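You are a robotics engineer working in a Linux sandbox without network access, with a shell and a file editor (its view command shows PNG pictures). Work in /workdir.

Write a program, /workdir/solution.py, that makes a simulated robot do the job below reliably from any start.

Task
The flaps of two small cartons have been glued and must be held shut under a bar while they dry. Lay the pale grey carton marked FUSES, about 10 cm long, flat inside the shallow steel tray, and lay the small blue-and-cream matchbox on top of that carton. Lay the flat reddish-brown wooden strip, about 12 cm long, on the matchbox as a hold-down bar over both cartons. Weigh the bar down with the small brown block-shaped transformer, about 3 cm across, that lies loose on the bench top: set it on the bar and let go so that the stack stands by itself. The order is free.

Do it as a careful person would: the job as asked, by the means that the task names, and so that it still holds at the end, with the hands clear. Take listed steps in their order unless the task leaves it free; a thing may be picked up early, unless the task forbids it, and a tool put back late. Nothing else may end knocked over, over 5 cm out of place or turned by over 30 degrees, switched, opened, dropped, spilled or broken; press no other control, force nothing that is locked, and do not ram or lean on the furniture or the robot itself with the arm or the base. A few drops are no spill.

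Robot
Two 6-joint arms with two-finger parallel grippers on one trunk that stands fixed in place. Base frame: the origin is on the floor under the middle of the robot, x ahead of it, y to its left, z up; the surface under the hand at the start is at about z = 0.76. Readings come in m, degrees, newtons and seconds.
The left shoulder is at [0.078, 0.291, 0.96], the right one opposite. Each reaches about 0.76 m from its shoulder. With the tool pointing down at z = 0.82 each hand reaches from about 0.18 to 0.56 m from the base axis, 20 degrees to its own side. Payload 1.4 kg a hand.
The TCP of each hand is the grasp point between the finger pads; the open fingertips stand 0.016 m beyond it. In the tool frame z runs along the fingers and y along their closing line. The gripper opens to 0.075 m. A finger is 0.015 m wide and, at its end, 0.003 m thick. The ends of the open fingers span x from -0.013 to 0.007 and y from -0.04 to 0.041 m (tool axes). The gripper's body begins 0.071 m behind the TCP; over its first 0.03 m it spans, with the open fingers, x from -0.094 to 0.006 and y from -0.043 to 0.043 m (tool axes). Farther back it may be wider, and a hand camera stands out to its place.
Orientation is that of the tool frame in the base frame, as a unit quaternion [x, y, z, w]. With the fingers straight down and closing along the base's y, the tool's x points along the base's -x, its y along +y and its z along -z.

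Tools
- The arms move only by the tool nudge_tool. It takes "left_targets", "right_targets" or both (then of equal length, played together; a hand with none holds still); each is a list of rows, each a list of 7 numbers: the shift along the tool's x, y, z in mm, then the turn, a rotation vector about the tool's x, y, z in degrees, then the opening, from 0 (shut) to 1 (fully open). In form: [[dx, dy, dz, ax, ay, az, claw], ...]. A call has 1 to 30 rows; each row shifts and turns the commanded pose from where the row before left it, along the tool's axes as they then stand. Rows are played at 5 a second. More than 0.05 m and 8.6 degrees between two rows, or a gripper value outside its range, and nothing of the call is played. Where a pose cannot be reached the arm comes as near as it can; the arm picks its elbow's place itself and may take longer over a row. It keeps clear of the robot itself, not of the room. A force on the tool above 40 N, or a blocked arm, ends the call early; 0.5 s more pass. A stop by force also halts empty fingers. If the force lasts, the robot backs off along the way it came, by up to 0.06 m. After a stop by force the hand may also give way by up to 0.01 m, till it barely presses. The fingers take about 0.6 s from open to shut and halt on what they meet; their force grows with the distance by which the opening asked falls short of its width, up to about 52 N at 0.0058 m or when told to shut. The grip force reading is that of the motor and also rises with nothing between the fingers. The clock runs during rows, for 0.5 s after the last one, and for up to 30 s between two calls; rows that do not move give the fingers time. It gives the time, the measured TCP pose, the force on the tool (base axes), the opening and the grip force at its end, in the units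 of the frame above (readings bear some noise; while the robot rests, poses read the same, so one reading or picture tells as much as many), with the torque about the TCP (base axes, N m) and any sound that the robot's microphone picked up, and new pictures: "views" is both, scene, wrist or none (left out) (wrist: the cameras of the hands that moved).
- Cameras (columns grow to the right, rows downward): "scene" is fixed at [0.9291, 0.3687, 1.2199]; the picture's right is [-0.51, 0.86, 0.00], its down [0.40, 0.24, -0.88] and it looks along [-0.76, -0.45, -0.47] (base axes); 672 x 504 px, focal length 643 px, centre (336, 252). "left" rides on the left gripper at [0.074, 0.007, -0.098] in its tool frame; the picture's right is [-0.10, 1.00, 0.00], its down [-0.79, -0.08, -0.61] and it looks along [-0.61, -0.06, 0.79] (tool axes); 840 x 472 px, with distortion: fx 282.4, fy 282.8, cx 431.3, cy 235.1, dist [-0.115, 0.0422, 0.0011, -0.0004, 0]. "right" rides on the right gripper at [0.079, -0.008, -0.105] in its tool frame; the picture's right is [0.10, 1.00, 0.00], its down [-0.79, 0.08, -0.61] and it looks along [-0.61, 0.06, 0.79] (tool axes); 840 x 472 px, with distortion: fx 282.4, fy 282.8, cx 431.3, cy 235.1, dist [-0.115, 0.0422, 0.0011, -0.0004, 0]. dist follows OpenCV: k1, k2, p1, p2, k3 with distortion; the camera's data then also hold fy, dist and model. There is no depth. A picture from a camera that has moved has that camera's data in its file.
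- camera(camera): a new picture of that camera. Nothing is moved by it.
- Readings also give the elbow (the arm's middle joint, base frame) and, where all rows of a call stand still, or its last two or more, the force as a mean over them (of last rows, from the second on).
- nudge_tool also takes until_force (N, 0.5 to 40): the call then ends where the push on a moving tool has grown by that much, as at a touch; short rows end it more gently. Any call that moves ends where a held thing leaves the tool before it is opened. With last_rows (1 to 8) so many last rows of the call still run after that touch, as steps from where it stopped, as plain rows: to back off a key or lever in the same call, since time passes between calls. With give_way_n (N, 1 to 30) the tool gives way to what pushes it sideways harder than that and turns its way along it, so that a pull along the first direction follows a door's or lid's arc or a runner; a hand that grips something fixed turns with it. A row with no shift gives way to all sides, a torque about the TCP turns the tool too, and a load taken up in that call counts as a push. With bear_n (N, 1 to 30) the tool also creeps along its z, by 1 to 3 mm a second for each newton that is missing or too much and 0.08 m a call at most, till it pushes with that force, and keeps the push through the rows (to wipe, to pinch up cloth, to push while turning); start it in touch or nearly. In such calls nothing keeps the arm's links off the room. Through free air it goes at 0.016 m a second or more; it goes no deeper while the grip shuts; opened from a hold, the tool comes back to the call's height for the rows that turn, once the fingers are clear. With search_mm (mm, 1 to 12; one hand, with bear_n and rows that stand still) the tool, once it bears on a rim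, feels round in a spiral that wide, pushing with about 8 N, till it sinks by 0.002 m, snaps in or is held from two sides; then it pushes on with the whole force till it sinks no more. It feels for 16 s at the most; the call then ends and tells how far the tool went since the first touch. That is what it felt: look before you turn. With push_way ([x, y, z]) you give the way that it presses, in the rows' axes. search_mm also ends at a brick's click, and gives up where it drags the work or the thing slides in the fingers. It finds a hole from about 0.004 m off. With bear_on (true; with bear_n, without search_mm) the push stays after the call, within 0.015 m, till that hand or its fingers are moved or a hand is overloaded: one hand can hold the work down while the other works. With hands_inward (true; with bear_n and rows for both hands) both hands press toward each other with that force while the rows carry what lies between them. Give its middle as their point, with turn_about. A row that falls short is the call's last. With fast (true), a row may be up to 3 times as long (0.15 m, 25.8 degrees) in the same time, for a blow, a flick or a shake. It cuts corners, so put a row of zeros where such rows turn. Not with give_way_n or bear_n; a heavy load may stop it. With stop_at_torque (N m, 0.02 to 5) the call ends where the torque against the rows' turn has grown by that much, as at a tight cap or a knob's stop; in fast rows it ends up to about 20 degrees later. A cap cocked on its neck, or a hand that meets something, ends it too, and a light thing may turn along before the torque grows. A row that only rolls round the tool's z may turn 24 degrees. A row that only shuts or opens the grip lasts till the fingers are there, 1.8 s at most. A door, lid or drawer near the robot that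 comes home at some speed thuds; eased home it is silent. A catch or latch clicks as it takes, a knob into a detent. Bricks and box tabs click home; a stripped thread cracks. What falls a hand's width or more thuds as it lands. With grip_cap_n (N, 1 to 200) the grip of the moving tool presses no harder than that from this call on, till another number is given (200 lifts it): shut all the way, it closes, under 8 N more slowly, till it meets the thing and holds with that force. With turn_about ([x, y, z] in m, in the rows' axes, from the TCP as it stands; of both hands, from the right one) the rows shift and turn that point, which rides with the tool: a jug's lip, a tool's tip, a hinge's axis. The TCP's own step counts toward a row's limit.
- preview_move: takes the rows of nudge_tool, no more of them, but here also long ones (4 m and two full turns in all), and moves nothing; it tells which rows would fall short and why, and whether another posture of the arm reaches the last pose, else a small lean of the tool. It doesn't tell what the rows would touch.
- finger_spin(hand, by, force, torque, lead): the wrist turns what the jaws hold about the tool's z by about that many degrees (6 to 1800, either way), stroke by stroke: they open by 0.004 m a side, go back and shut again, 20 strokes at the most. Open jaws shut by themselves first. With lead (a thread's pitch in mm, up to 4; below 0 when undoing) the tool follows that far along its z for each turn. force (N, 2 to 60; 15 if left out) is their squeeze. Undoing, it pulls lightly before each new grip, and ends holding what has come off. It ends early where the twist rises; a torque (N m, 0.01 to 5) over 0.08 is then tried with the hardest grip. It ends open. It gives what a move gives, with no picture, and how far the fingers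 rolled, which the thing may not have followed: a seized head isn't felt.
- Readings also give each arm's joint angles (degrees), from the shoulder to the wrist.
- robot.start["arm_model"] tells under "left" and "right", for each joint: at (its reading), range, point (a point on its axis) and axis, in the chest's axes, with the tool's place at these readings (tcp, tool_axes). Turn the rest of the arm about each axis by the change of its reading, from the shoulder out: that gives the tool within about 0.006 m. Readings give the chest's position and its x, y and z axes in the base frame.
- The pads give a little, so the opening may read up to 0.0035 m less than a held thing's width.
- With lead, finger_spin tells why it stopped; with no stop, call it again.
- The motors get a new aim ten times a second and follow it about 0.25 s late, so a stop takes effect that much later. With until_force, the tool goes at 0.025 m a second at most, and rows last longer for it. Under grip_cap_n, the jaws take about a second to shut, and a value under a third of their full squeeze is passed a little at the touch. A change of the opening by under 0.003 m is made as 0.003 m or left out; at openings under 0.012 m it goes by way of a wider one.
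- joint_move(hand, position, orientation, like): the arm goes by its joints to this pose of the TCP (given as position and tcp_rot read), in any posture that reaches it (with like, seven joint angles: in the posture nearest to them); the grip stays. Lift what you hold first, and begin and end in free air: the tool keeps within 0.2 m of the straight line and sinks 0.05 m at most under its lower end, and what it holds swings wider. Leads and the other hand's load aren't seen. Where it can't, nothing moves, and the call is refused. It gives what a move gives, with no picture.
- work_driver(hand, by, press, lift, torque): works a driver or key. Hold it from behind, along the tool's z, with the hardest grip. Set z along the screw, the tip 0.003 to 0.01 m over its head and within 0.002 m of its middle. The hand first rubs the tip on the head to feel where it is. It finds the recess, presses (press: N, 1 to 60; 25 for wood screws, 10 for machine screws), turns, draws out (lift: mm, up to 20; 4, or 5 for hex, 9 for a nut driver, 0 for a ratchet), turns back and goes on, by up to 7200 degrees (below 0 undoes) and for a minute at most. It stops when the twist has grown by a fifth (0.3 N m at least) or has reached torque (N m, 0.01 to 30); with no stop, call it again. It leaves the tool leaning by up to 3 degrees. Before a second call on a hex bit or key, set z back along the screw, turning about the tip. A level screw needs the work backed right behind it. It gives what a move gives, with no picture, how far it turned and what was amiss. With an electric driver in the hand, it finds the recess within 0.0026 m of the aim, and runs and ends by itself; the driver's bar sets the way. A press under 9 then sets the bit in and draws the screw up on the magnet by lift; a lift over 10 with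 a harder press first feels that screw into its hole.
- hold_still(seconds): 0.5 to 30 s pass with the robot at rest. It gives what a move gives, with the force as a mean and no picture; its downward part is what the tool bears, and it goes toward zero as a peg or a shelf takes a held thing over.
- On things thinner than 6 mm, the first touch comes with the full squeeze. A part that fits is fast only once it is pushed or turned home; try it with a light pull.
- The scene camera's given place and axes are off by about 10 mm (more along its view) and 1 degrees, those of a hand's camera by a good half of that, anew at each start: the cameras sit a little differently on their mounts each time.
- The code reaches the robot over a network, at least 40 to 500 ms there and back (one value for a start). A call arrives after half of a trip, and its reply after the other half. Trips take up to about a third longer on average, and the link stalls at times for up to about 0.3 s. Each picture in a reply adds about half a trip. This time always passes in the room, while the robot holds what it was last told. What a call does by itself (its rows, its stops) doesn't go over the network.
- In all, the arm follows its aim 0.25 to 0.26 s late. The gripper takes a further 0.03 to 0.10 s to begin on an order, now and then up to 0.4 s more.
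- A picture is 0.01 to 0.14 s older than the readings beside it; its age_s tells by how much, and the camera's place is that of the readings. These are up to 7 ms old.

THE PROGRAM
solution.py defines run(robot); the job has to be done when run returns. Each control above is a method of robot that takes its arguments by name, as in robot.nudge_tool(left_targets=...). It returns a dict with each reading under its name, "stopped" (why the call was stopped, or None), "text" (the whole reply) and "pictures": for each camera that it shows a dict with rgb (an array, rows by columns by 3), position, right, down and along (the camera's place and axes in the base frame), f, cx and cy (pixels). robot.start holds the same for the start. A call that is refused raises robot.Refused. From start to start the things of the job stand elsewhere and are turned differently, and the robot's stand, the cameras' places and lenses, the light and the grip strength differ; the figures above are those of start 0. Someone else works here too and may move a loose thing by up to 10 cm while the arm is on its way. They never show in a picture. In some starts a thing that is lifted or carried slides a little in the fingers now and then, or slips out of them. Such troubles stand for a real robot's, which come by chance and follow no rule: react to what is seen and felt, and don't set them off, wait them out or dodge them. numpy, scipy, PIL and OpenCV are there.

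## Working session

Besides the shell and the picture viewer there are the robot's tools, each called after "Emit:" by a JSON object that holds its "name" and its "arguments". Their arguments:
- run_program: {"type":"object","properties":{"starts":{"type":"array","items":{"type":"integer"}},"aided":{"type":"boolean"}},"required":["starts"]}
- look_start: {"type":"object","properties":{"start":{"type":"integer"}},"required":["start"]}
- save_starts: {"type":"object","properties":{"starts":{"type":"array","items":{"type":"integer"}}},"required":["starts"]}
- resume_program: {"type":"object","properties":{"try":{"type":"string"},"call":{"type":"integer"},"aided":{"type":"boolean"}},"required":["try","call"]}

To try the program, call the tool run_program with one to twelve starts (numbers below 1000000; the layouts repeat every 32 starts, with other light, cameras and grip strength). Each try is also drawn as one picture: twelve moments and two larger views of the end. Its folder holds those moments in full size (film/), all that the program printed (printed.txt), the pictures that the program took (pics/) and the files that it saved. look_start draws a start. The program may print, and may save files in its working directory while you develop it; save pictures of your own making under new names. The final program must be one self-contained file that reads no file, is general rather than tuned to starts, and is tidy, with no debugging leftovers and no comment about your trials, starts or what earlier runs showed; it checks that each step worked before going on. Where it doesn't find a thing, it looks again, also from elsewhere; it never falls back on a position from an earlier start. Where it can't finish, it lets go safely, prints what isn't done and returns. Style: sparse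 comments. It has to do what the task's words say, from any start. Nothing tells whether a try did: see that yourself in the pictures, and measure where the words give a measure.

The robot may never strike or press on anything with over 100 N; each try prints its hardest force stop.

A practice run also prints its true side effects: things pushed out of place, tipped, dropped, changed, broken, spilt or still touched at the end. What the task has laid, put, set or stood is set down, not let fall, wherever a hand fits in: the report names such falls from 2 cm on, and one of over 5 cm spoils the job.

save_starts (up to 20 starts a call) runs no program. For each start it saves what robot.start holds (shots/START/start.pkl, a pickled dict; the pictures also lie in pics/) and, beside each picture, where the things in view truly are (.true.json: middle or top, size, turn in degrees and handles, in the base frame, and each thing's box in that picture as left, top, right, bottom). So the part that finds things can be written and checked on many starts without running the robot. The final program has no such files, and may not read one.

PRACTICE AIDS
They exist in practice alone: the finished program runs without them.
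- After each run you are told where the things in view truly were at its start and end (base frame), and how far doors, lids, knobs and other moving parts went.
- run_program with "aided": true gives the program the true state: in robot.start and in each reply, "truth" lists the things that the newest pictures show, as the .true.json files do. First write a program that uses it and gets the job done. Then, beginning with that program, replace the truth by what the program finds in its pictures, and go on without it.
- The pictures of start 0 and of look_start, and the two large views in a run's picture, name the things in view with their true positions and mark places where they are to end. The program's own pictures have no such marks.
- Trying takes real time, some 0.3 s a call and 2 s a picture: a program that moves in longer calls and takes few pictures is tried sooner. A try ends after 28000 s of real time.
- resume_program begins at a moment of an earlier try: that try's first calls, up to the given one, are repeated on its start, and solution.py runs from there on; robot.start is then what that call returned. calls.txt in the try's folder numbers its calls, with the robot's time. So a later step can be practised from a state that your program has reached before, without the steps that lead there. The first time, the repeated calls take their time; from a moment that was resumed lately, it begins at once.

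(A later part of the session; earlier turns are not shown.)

View /workdir/out/w.png

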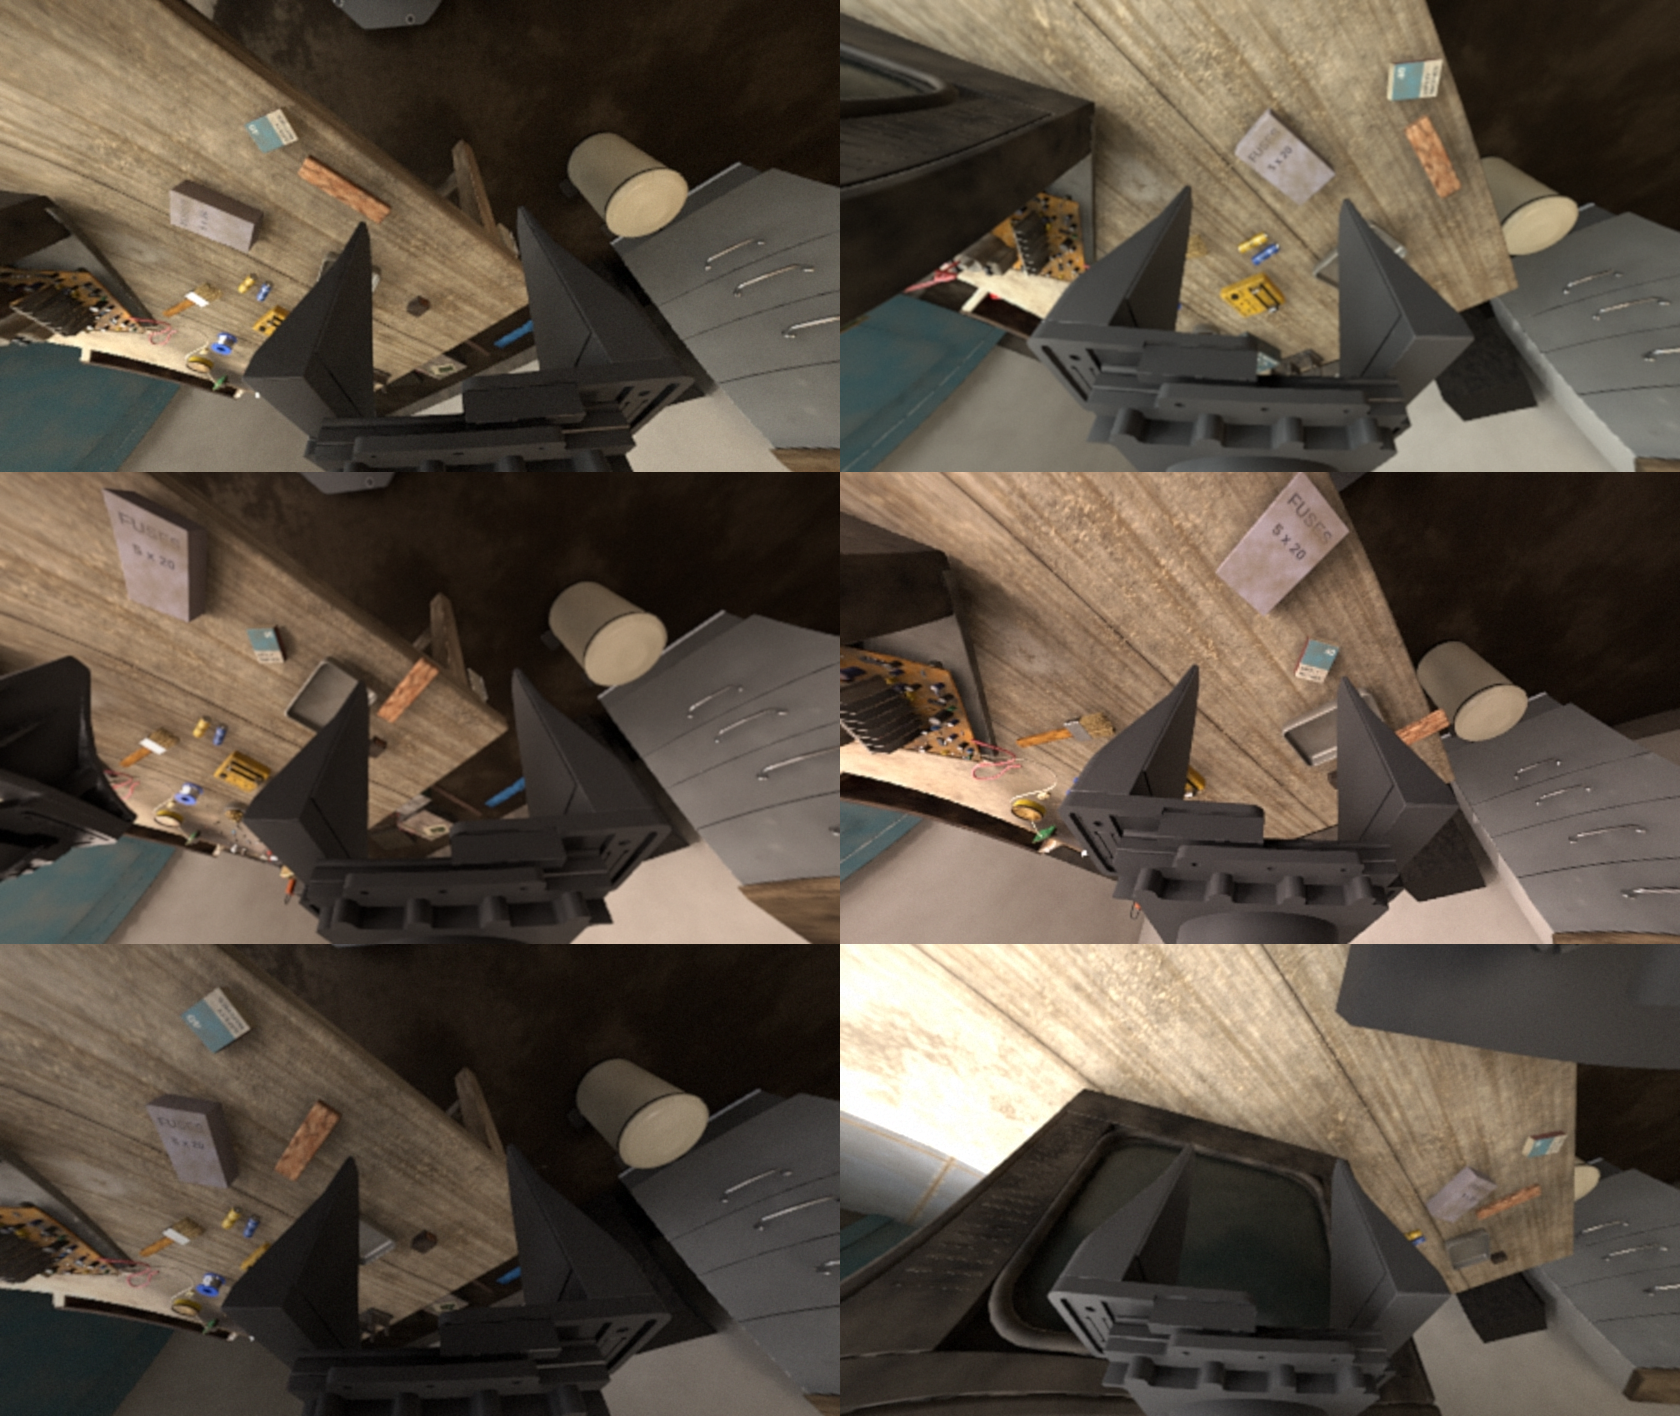

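```bash
cd /workdir; cat > dev/kin0.py <<'E'
import pickle,numpy as np
from scipy.spatial.transform import Rotation as Ro
np.set_printoptions(precision=4,suppress=True,linewidth=160)
def fk(m,q):
    R=np.eye(3);t=np.zeros(3);pts=[];axs=[]
    for i in range(7):
        a=np.array(m['axis'][i],float);p=np.array(m['point'][i])
        if np.linalg.norm(a)<.5: continue
        a/=np.linalg.norm(a)
        pts.append(R@p+t);axs.append(R@a)
        r=Ro.from_rotvec(a*np.radians(q[i]-m['at'][i])).as_matrix()
        t=R@(p-r@p)+t;R=R@r
    return R@np.array(m['tcp'])+t,R@np.array(m['tool_axes']).T,np.array(pts),np.array(axs)
for s in [0,1,8]:
    d=pickle.load(open(f'shots/{s}/start.pkl','rb'))
    for h in ['left','right']:
        m=d['arm_model'][h]
        p,R,pts,axs=fk(m,[0,0,0,90,90,90,0])
        print(s,h,p,R.ravel());print(np.c_[pts,axs])
E
python3 dev/kin0.py; python3 -c "
from PIL import Image
a=Image.open('/workdir/shots/15/pics/000_scene.png').crop((60,0,500,220)).resize((1320,660),Image.LANCZOS)
b=Image.open('/workdir/shots/2/pics/000_scene.png').crop((230,0,670,220)).resize((1320,660),Image.LANCZOS)
W=Image.new('RGB',(1320,1320));W.paste(a,(0,0));W.paste(b,(0,660));W.point(lambda v:min(255,int((v/255)**.7*255))).save('/workdir/out/a.png')"
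```

```text
0 left [0.281  0.3    0.0837] [-1.      0.0001  0.0002  0.      1.      0.0001 -0.0002  0.0001 -1.    ]
[[ 0.06    0.3    -0.0409  0.      0.     -1.    ]
 [ 0.0799  0.3     0.     -0.      1.      0.    ]
 [ 0.08    0.3     0.264  -0.      1.      0.    ]
 [ 0.325   0.3     0.3241 -0.      1.     -0.    ]
 [ 0.3645  0.3     0.25    1.      0.      0.0002]
 [ 0.325   0.3     0.2148 -0.0002 -0.0001  1.    ]]
0 right [ 0.281  -0.3     0.0837] [-1.      0.0001 -0.0002  0.0001  1.     -0.0001  0.0002 -0.0001 -1.    ]
[[ 0.06   -0.3    -0.0409  0.      0.      1.    ]
 [ 0.08   -0.3     0.      0.      1.      0.    ]
 [ 0.08   -0.3     0.264   0.      1.      0.    ]
 [ 0.3251 -0.3     0.324   0.      1.      0.    ]
 [ 0.3645 -0.3     0.25   -1.      0.      0.0002]
 [ 0.325  -0.3     0.2147 -0.0002 -0.0001 -1.    ]]
1 left [0.2809 0.3    0.0837] [-1.      0.0001 -0.      0.      1.     -0.0001  0.     -0.0001 -1.    ]
[[ 0.06    0.3    -0.0409  0.      0.     -1.    ]
 [ 0.08    0.3    -0.     -0.      1.      0.    ]
 [ 0.08    0.3     0.264  -0.      1.      0.    ]
 [ 0.325   0.2999  0.324  -0.      1.      0.    ]
 [ 0.3645  0.3     0.25    1.      0.      0.    ]
 [ 0.3249  0.3     0.2146  0.      0.0001  1.    ]]
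1 right [ 0.281  -0.3     0.0837] [-1.  0. -0.  0.  1.  0.  0.  0. -1.]
[[ 0.06   -0.3    -0.0409  0.      0.      1.    ]
 [ 0.08   -0.3     0.     -0.      1.      0.    ]
 [ 0.08   -0.2999  0.264  -0.      1.     -0.    ]
 [ 0.325  -0.3     0.324  -0.      1.     -0.    ]
 [ 0.3645 -0.3     0.25   -1.     -0.     -0.    ]
 [ 0.325  -0.3     0.2147 -0.      0.     -1.    ]]
8 left [0.281  0.3    0.0837] [-1.     -0.0001  0.     -0.0001  1.     -0.0001 -0.0001 -0.0001 -1.    ]
[[ 0.06    0.3    -0.0409  0.      0.     -1.    ]
 [ 0.08    0.2999 -0.     -0.0001  1.      0.    ]
 [ 0.08    0.2999  0.264  -0.0001  1.      0.    ]
 [ 0.325   0.3     0.324  -0.0001  1.      0.    ]
 [ 0.3645  0.3001  0.25    1.      0.0001  0.0001]
 [ 0.325   0.3001  0.2147 -0.      0.0001  1.    ]]
8 right [ 0.281  -0.3     0.0837] [-1.     -0.0001  0.0001 -0.0001  1.      0.      0.      0.     -1.    ]
[[ 0.06   -0.3    -0.0409  0.      0.      1.    ]
 [ 0.08   -0.3     0.     -0.0001  1.      0.    ]
 [ 0.0801 -0.3     0.264  -0.0001  1.     -0.    ]
 [ 0.3249 -0.3     0.324  -0.0001  1.     -0.    ]
 [ 0.3645 -0.3     0.25   -1.     -0.0001 -0.0001]
 [ 0.325  -0.3     0.2147  0.0001  0.     -1.    ]]
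```

View /workdir/out/a.png

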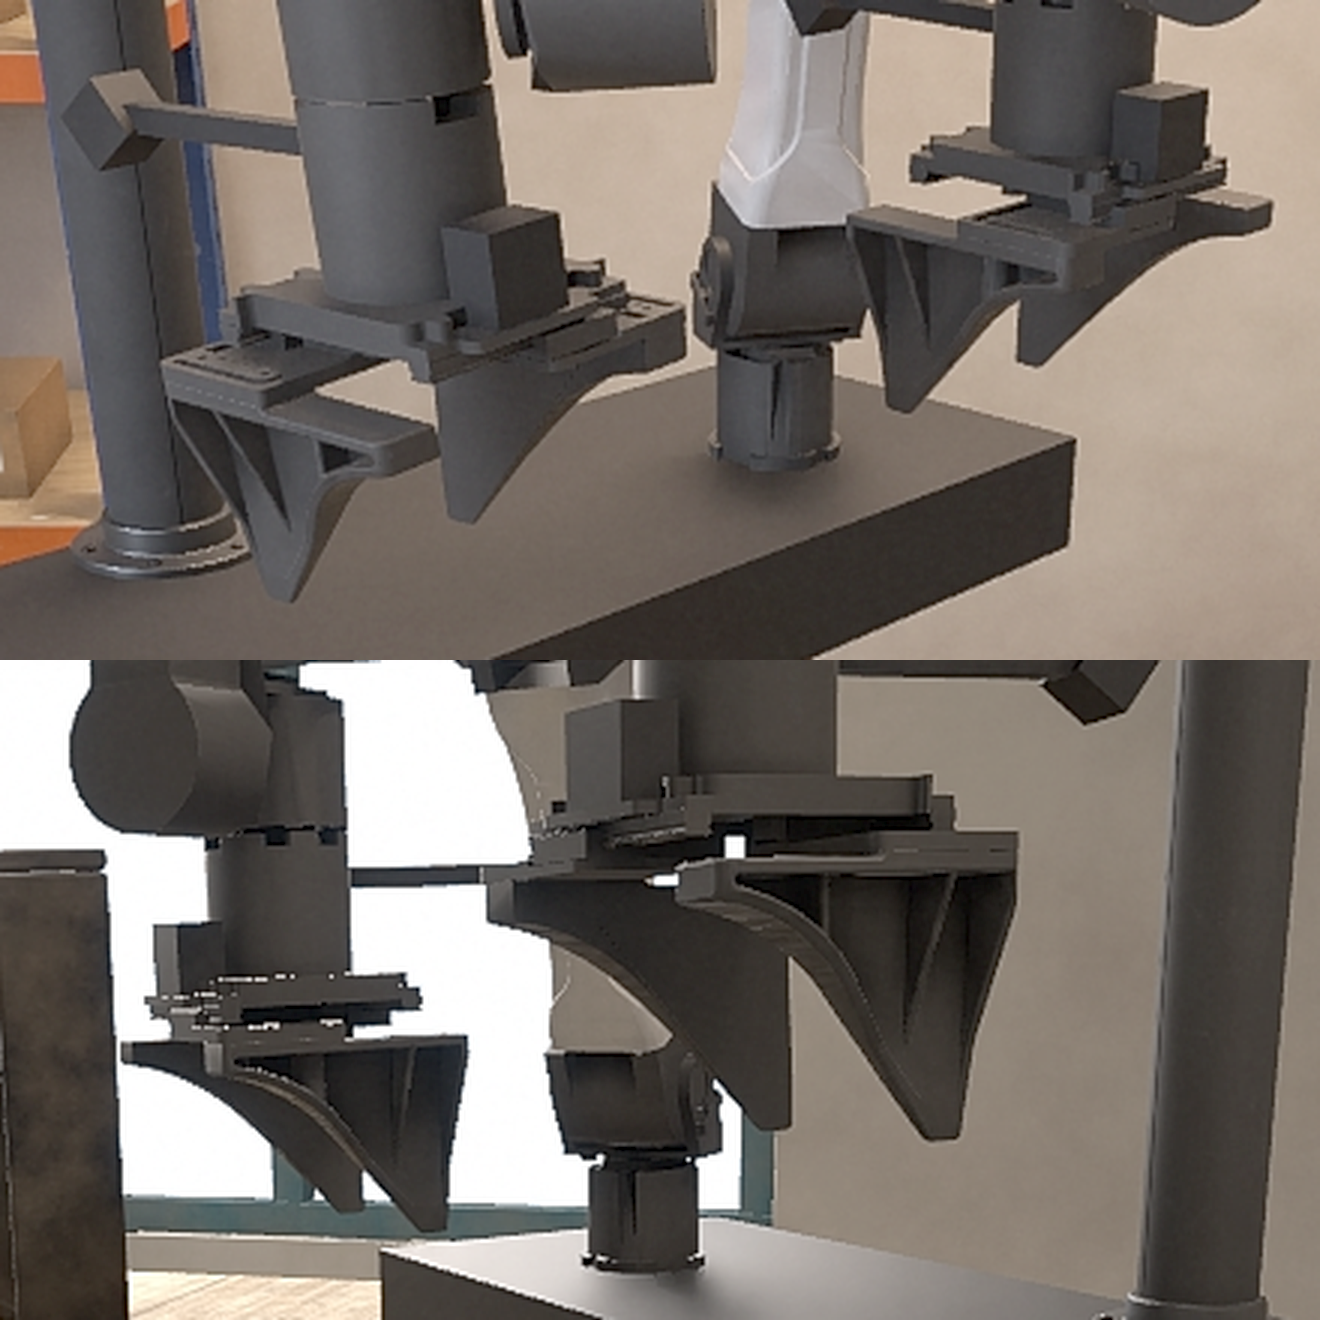

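```bash
cd /workdir; cat > dev/kin.py <<'E'
import numpy as np, json, pickle, glob
from scipy.spatial.transform import Rotation as Ro
def rz(a): c,s=np.cos(a),np.sin(a); return np.array([[c,-s,0],[s,c,0],[0,0,1.]])
def ry(a): c,s=np.cos(a),np.sin(a); return np.array([[c,0,s],[0,1,0],[-s,0,c]])
def rx(a): c,s=np.cos(a),np.sin(a); return np.array([[1,0,0],[0,c,-s],[0,s,c]])
DOWN=np.diag([-1.,1,-1])
def tool(yaw,lean): return rz(yaw)@ry(-lean)@DOWN
LO=np.array([-148,-88,2,-88,2,-118.]);HI=np.array([173,118,175,88,178,118.])
def ik(side,p,R):
    w=p-R@np.array([.044,0,.1663])-np.array([.06,.3*side,.96])
    a=np.arctan2(w[1],w[0]); Rl=rz(-a)@R; z=Rl[:,2]
    r=np.hypot(w[0],w[1])-.02
    n=np.hypot(z[0],z[2]); pitch=np.arctan2(-z[2],z[0])
    q5=np.arctan2(z[1],n)
    u,v=r-.074*np.cos(pitch),w[2]+.074*np.sin(pitch)
    d=np.hypot(u,v);l1,l2=.264,np.hypot(.245,.06);off=np.arctan2(.06,.245)
    c=(d*d-l1*l1-l2*l2)/(2*l1*l2)
    if abs(c)>1: return None,l1+l2-d
    e=np.arccos(c)
    el=np.arctan2(v,u)+np.arctan2(l2*np.sin(e),l1+l2*np.cos(e))
    q2=np.pi/2-el; q3=e+off
    q4=pitch-(q2+q3-np.pi/2)
    B=ry(pitch-np.pi/2)@rx(q5)@DOWN
    M=B.T@Rl; q6=np.arctan2(M[1,0],M[0,0])
    return np.degrees([-side*a,q2,q3,q4,np.pi/2+side*q5,-side*q6]),l1+l2-d
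def truth(s):
    th={}
    for c in ['scene','left','right']:
        for t in json.load(open(f'/workdir/shots/{s}/pics/000_{c}.true.json'))['things']: th.setdefault(t['name'],t)
    return th
if __name__=='__main__':
    np.set_printoptions(precision=1,suppress=True,linewidth=160)
    for s in [0,8]:
        d=pickle.load(open(f'/workdir/shots/{s}/start.pkl','rb'))
        for h,side in [('left',1),('right',-1)]:
            print(ik(side,np.array(d[h+'_position']),Ro.from_quat(d[h+'_tcp_rot']).as_matrix()),d[h+'_joint angles'])
    def leans(side,xy,z,yaw):
        ok=[]
        for l in range(-60,61,5):
            good=True
            for dz in (0,.04):
                q,m=ik(side,np.r_[xy,z+dz],tool(np.radians(yaw),np.radians(l)))
                good&=q is not None and m>.006 and bool(np.all(q>LO+3) and np.all(q<HI-3))
            if good: ok.append(l)
        return (min(ok),max(ok)) if ok else None
    for s in range(20):
        th=truth(s);print(s)
        for n,z,offs in [('fuse box',.79,[90,270]),('parts tray',.79,[0,180]),('small transformer',.777,[0,90,180,270])]:
            t=th[n];o=[]
            for side in (1,-1):
                for k in offs:
                    y=(t['yaw']+k+180)%360-180
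                    l=leans(side,t['centre'][:2],z,y)
                    if l: o.append(f"{'L' if side>0 else 'R'}{y:.0f}:{l[0]}..{l[1]}")
            print('   ',n[:9],t['centre'][:2],' '.join(o))
E
python3 dev/kin.py
```

```text
(array([27.4,  9.1, 93.1, 77.7, 89.5, 27.1]), np.float64(0.11866741008046672)) [27.4, 9.0, 0.0, 93.2, 77.6, 89.5, 27.1]
(array([33.7, 20.4, 88. , 71.4, 89.6, 33.7]), np.float64(0.10444999763300522)) [33.7, 20.4, 0.0, 88.0, 71.4, 89.6, 33.7]
(array([21.5, 21.3, 86.8, 71.9, 89.6, 21.3]), np.float64(0.10132108810303714)) [21.5, 21.3, 0.0, 86.8, 71.9, 89.7, 21.3]
(array([-47.5,   1.4,  95. ,  83.4,  89.7, -47.4]), np.float64(0.1241772238674208)) [-47.5, 1.5, 0.0, 95.0, 83.3, 89.8, -47.4]
0
    fuse box [0.325, -0.151] L-140:20..60 L40:-45..0 R40:-30..60
    parts tra [0.483, 0.008] L-135:-55..10 L45:10..60 R45:15..60
    small tra [0.559, 0.134] L45:15..60 L-135:-60..5 L-45:15..60 R45:45..60
1
    fuse box [0.417, -0.192] R55:-25..60
    parts tra [0.572, -0.053] L-29:35..60 R-29:35..60
    small tra [0.629, 0.064] L-45:35..60 R45:50..60
2
    fuse box [0.287, -0.076] L-41:-5..60 R139:-60..40 R-41:-60..50
    parts tra [0.425, 0.064] L26:-20..60 L-154:-60..-5 R26:10..60
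    small tra [0.594, 0.099] L45:45..60 L-135:-60..-30 L-45:25..60 R45:50..60
3
    fuse box [0.275, -0.211] L-12:30..60 R-12:-50..50
    parts tra [0.444, -0.017] L-81:5..60 R99:-5..60 R-81:-60..5
    small tra [0.559, 0.134] L45:15..60 L-135:-60..5 L-45:15..60 R45:45..60
4
    fuse box [0.283, -0.149] L-113:5..60 R67:-40..60
    parts tra [0.522, -0.017] L16:30..60 R16:20..60
    small tra [0.594, 0.099] L45:45..60 L-135:-60..-30 L-45:25..60 R45:50..60
5
    fuse box [0.258, -0.132] L169:-40..-30 L-11:-5..60 R169:-60..-10 R-11:-50..60
    parts tra [0.398, -0.074] L52:-60..20 L-128:-5..60 R52:-15..60
    small tra [0.559, 0.064] L45:40..60 L-135:-60..-20 L-45:20..60 R45:35..60
6
    fuse box [0.281, -0.069] L-33:-10..60 R147:-60..35 R-33:-60..60
    parts tra [0.489, 0.054] L-48:5..60
    small tra [0.594, 0.099] L45:45..60 L-135:-60..-30 L-45:25..60 R45:50..60
7
    fuse box [0.388, -0.162] L68:-45..-20 L-112:35..60 R68:-30..60
    parts tra [0.464, -0.038] L-62:15..60 R118:-30..60 R-62:-55..40
    small tra [0.594, 0.099] L45:45..60 L-135:-60..-30 L-45:25..60 R45:50..60
8
    fuse box [0.424, -0.115] L-17:20..60 R-17:-20..60
    parts tra [0.598, 0.023] R38:40..60
    small tra [0.629, 0.134] L45:50..60 L-135:-60..-35 L-45:30..60
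9
    fuse box [0.339, -0.152] L-166:-60..-5 L14:25..60 R14:-30..60
    parts tra [0.523, -0.074] L-79:35..60 R-79:-60..10 R101:10..60
    small tra [0.559, 0.064] L45:40..60 L-135:-60..-20 L-45:20..60 R45:35..60
10
    fuse box [0.38, -0.17] L-68:25..60 R-68:-60..50 R112:-60..50
    parts tra [0.571, -0.037] L-14:35..60 R-14:30..60
    small tra [0.629, 0.064] L-45:35..60 R45:50..60
11
    fuse box [0.371, -0.248] R32:-30..60
    parts tra [0.544, 0.006] R60:25..60
    small tra [0.594, 0.099] L45:45..60 L-135:-60..-30 L-45:25..60 R45:50..60
12
    fuse box [0.267, -0.061] L-56:-10..60 R-56:-60..25 R124:-60..60
    parts tra [0.482, -0.086] R40:0..60
    small tra [0.594, 0.099] L45:45..60 L-135:-60..-30 L-45:25..60 R45:50..60
13
    fuse box [0.34, -0.189] L-69:25..60 R111:-60..45 R-69:-60..45
    parts tra [0.585, -0.092] L-48:45..60 R-48:50..60 R132:-60..-35
    small tra [0.594, 0.028] L-45:30..60 R45:40..60
14
    fuse box [0.365, -0.18] L-105:30..60 R75:-40..60 R-105:-60..-15
    parts tra [0.533, 0.003] L-90:30..60 L90:-50..-15 R-90:-45..-20 R90:35..60
    small tra [0.559, 0.134] L45:15..60 L-135:-60..5 L-45:15..60 R45:45..60
15
    fuse box [0.37, -0.114] L-96:15..60 R-96:-60..-20 R84:-30..60
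    parts tra [0.508, 0.042] L-34:15..60 R-34:60..60
    small tra [0.559, 0.134] L45:15..60 L-135:-60..5 L-45:15..60 R45:45..60
16
    fuse box [0.324, -0.208] L-101:30..60 R79:-50..60 R-101:-60..5
    parts tra [0.529, -0.088] L-18:35..60 R-18:10..60
    small tra [0.559, 0.064] L45:40..60 L-135:-60..-20 L-45:20..60 R45:35..60
17
    fuse box [0.226, -0.155] L24:-55..40 L-156:-30..60 R24:-45..35
    parts tra [0.42, -0.026] L-128:-30..60 L52:-55..40 R52:-5..60
    small tra [0.559, 0.134] L45:15..60 L-135:-60..5 L-45:15..60 R45:45..60
18
    fuse box [0.293, -0.268] L-104:40..60 R-104:-60..15 R76:-60..60
    parts tra [0.498, -0.137] R50:0..60
    small tra [0.629, 0.064] L-45:35..60 R45:50..60
19
    fuse box [0.467, -0.193] L-4:55..60 R-4:-10..60
    parts tra [0.583, -0.028] R60:35..60
    small tra [0.665, 0.099] L-45:45..60
```

```bash
cd /workdir; cat > solution.py <<'E'
import numpy as np, pickle
from scipy.spatial.transform import Rotation as Ro
np.set_printoptions(precision=1,suppress=True,linewidth=160)
def rz(a): c,s=np.cos(a),np.sin(a); return np.array([[c,-s,0],[s,c,0],[0,0,1.]])
def ry(a): c,s=np.cos(a),np.sin(a); return np.array([[c,0,s],[0,1,0],[-s,0,c]])
DOWN=np.diag([-1.,1,-1])
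def tool(yaw,lean): return rz(np.radians(yaw))@ry(-np.radians(lean))@DOWN
def run(robot):
    h='right'
    st=robot.start
    S=dict(p=np.array(st[h+'_position']),R=Ro.from_quat(st[h+'_tcp_rot']).as_matrix(),g=1.)
    def show(tag,r):
        p=np.array(r[h+'_position']);R=Ro.from_quat(r[h+'_tcp_rot']).as_matrix()
        print(tag,'t',r['time_s'],'cmd',S['p']*1e3,'err',(p-S['p'])*1e3,np.degrees(Ro.from_matrix(R@S['R'].T).as_rotvec()),'F',r[h+'_wrist_force'],r[h+'_ft_torque'],r[h+'_finger_gap'],r[h+'_finger_force'],r['stopped'])
    def go(p,R=None,g=None,step=.025,tail=0,tag='',**kw):
        p=np.array(p,float);R=S['R'] if R is None else R
        if g is not None:S['g']=g
        w=Ro.from_matrix(S['R'].T@R).as_rotvec()
        n=int(max(1,np.ceil(np.linalg.norm(p-S['p'])/step),np.ceil(np.degrees(np.linalg.norm(w))/6)))
        rows=[];Rc=S['R']
        for i in range(n):
            rows.append([*(Rc.T@(p-S['p'])/n*1e3),*np.degrees(w/n),S['g']]);Rc=Rc@Ro.from_rotvec(w/n).as_matrix()
        rows+=[[0,0,0,0,0,0,S['g']]]*tail
        r=robot.nudge_tool(**{h+'_targets':[[float(v) for v in x] for x in rows]},**kw)
        S['p'],S['R']=p,R
        show(tag,r);return r
    for i in range(2): r=go(S['p'],tag='zero')
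    print(r['text']);print(r.keys())
    r=go([.36,-.03,.88],tool(0,0),tag='move',views='both');print(r['text'])
    for i in range(2): r=go(S['p'],tag='zero')
    for d in [(2,0,0)]*4+[(-2,0,0)]*5+[(0,2,0)]*4+[(0,-2,0)]*5+[(0,0,2)]*6+[(0,0,-2)]*8:
        go(S['p']+np.array(d)*1e-3,tag=str(d))
    go([.36,-.03,.80],tag='down')
    for i in range(18): go(S['p']+[0,0,-.003],tag='press')
    go([.36,-.03,.82],tag='up')
    r=go([.36,-.03,.75],tag='until',until_force=4);print(r['text'])
    go(S['p'],tag='zero')
    go(S['p']+[0,0,.05],tag='up')
    r=robot.preview_move(right_targets=[[-400,0,0,0,0,0,1]]);print(r['text'],r.keys())
    r=robot.camera(camera='right');print(r['text'],r.keys());print(r.get('truth'))
    for g in (.8,.6,.4,.2,0,1): go(S['p'],g=g,tag=f'g{g}',views='wrist')
E
```

```text
(no output)
```

Emit:
{"name": "run_program", "arguments": {"starts": [0], "aided": true}}

```text
start 0: the program ran to its end; ended at 70 s after 68 calls; force stops 0; side effects: none; picture: runs/002_start0/film.png
truly, at the start (base frame, m): fuse box middle [0.325, -0.151, 0.775], turned 130.0 degrees; parts tray middle [0.483, 0.008, 0.77], turned -135.0 degrees; matchbox middle [0.221, -0.064, 0.767], turned 42.0 degrees; wooden offcut middle [0.445, 0.15, 0.766], turned -88.0 degrees; small transformer middle [0.559, 0.134, 0.769], turned 45.0 degrees; AA battery middle [0.486, -0.15, 0.767], turned 130.0 degrees; AA battery middle [0.507, -0.129, 0.767], turned 138.0 degrees; dusting brush middle [0.535, -0.3, 0.766], turned 115.0 degrees; black test button middle [0.601, -0.173, 0.78], slid to -0.0 (shut 0.0, open 0.001); sprung battery contact middle [0.614, -0.107, 0.785], slid to -0.0 (shut 0.0, open 0.004); battery checker middle [0.608, -0.141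, 0.775], turned -143.0 degrees; anode lead middle [0.458, -0.486, 0.897]; solder reel middle [0.679, -0.296, 0.773], turned 5.0 degrees
truly, at the end (base frame, m): fuse box middle [0.325, -0.151, 0.775], turned 130.0 degrees; parts tray middle [0.483, 0.008, 0.77], turned -135.0 degrees; matchbox middle [0.221, -0.064, 0.767], turned 42.0 degrees; wooden offcut middle [0.445, 0.15, 0.766], turned -88.0 degrees; small transformer middle [0.559, 0.134, 0.769], turned 45.0 degrees; AA battery middle [0.486, -0.15, 0.767], turned 130.0 degrees; AA battery middle [0.507, -0.129, 0.767], turned 138.0 degrees; sprung battery contact middle [0.614, -0.107, 0.785], slid to -0.0 (shut 0.0, open 0.004); battery checker middle [0.608, -0.141, 0.775], turned -143.0 degrees; black test button middle [0.601, -0.173, 0.78], slid to -0.0 (shut 0.0, open 0.001); dusting brush middle [0.535, -0.3, 0.766], turned 115.0 degrees; solder reel middle [0.679, -0.296, 0.773], turned 5.0 degrees
truly, parts that move: black test button slides from 0 (shut) to 1 (open) mm: -0 at the start, -0 to -0 on the way, -0 at the end; sprung battery contact slides from 0 (shut) to 4 (open) mm: -0 at the start, -0 to -0 on the way, -0 at the end
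n', 'truth', 'pictures'])
[{'name': 'fuse box', 'centre': [0.325, -0.151, 0.775], 'size': [0.06, 0.105, 0.03], 'yaw': 130.0, 'tilt': 0, 'foot_top_z': [0.76, 0.79]}, {'name': 'parts tray', 'centre': [0.483, 0.008, 0.77], 'size': [0.13, 0.09, 0.02], 'yaw': -135.0, 'tilt': 0, 'foot_top_z': [0.76, 0.78]}, {'name': 'matchbox', 'centre': [0.221, -0.064, 0.767], 'size': [0.036, 0.05, 0.014], 'yaw': 42.0, 'tilt': 0, 'foot_top_z': [0.76, 0.774]}, {'name': 'wooden offcut', 'centre': [0.445, 0.15, 0.766], 'size': [0.12, 0.03, 0.012], 'yaw': -88.0, 'tilt': 0, 'foot_top_z': [0.76, 0.772]}, {'name': 'small transformer', 'centre': [0.559, 0.134, 0.769], 'size': [0.026, 0.036, 0.018], 'yaw': 45.0, 'tilt': 0, 'foot_top_z': [0.76, 0.778]}, {'name': 'AA battery', 'centre': [0.486, -0.15, 0.767], 'size': [0.05, 0.014, 0.014], 'yaw': 130.0, 'tilt': 18, 'foot_top_z': [0.758, 0.776]}, {'name': 'AA battery', 'centre': [0.507, -0.129, 0.767], 'size': [0.05, 0.014, 0.014], 'yaw': 138.0, 'tilt': 18, 'foot_top_z': [0.758, 0.776]}, {'name': 'sprung battery contact', 'centre': [0.614, -0.107, 0.785], 'moves': 'slides', 'axis': [0.8, 0.6, 0.0], 'now': -0.0, 'shut_open': [0.0, 0.004]}, {'name': 'battery checker', 'centre': [0.608, -0.141, 0.775], 'size': [0.076, 0.09, 0.03], 'yaw': -143.0, 'tilt': 0, 'foot_top_z': [0.76, 0.79]}, {'name': 'black test button', 'centre': [0.601, -0.173, 0.78], 'moves': 'slides', 'axis': [0.0, 0.0, -1.0], 'now': -0.0, 'shut_open': [0.0, 0.001]}, {'name': 'dusting brush', 'centre': [0.535, -0.3, 0.766], 'size': [0.167, 0.038, 0.012], 'yaw': 115.0, 'tilt': 0, 'foot_top_z': [0.759, 0.772]}, {'name': 'solder reel', 'centre': [0.679, -0.296, 0.773], 'size': [0.069, 0.04, 0.026], 'yaw': 5.0, 'tilt': 0, 'foot_top_z': [0.76, 0.786]}]
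g0.8 t 63.0 cmd [360. -30. 800.] err [-2.  -0.9 58.7] [-0.3  0.7  0.1] F [2.5, 1.5, -0.5] [0.03, 0.02, 0.01] 0.06 0.2 None
g0.6 t 64.3 cmd [360. -30. 800.] err [-1.5 -0.6 59.7] [-0.2  0.6  0.1] F [3.8, 2.9, -2.0] [0.01, -0.01, -0.02] 0.045 0.0 None
g0.4 t 65.6 cmd [360. -30. 800.] err [-2.1 -1.1 59.8] [-0.3  0.7  0.1] F [0.6, 1.5, -0.5] [0.05, -0.03, -0.03] 0.03 0.0 None
g0.2 t 66.9 cmd [360. -30. 800.] err [-1.7 -0.7 59.9] [-0.2  0.6  0.1] F [3.2, 2.7, 0.1] [-0.05, 0.02, 0.01] 0.015 0.1 None
g0 t 68.2 cmd [360. -30. 800.] err [-2.  -1.3 60. ] [-0.3  0.7  0.1] F [-0.4, -0.2, -1.2] [0.01, -0.03, -0.01] 0.0 39.9 None
g1 t 69.9 cmd [360. -30. 800.] err [-1.6 -0.8 60.2] [-0.2  0.6  0. ] F [3.8, 3.7, -0.5] [-0.01, 0.04, 0.01] 0.075 0.1 None
```

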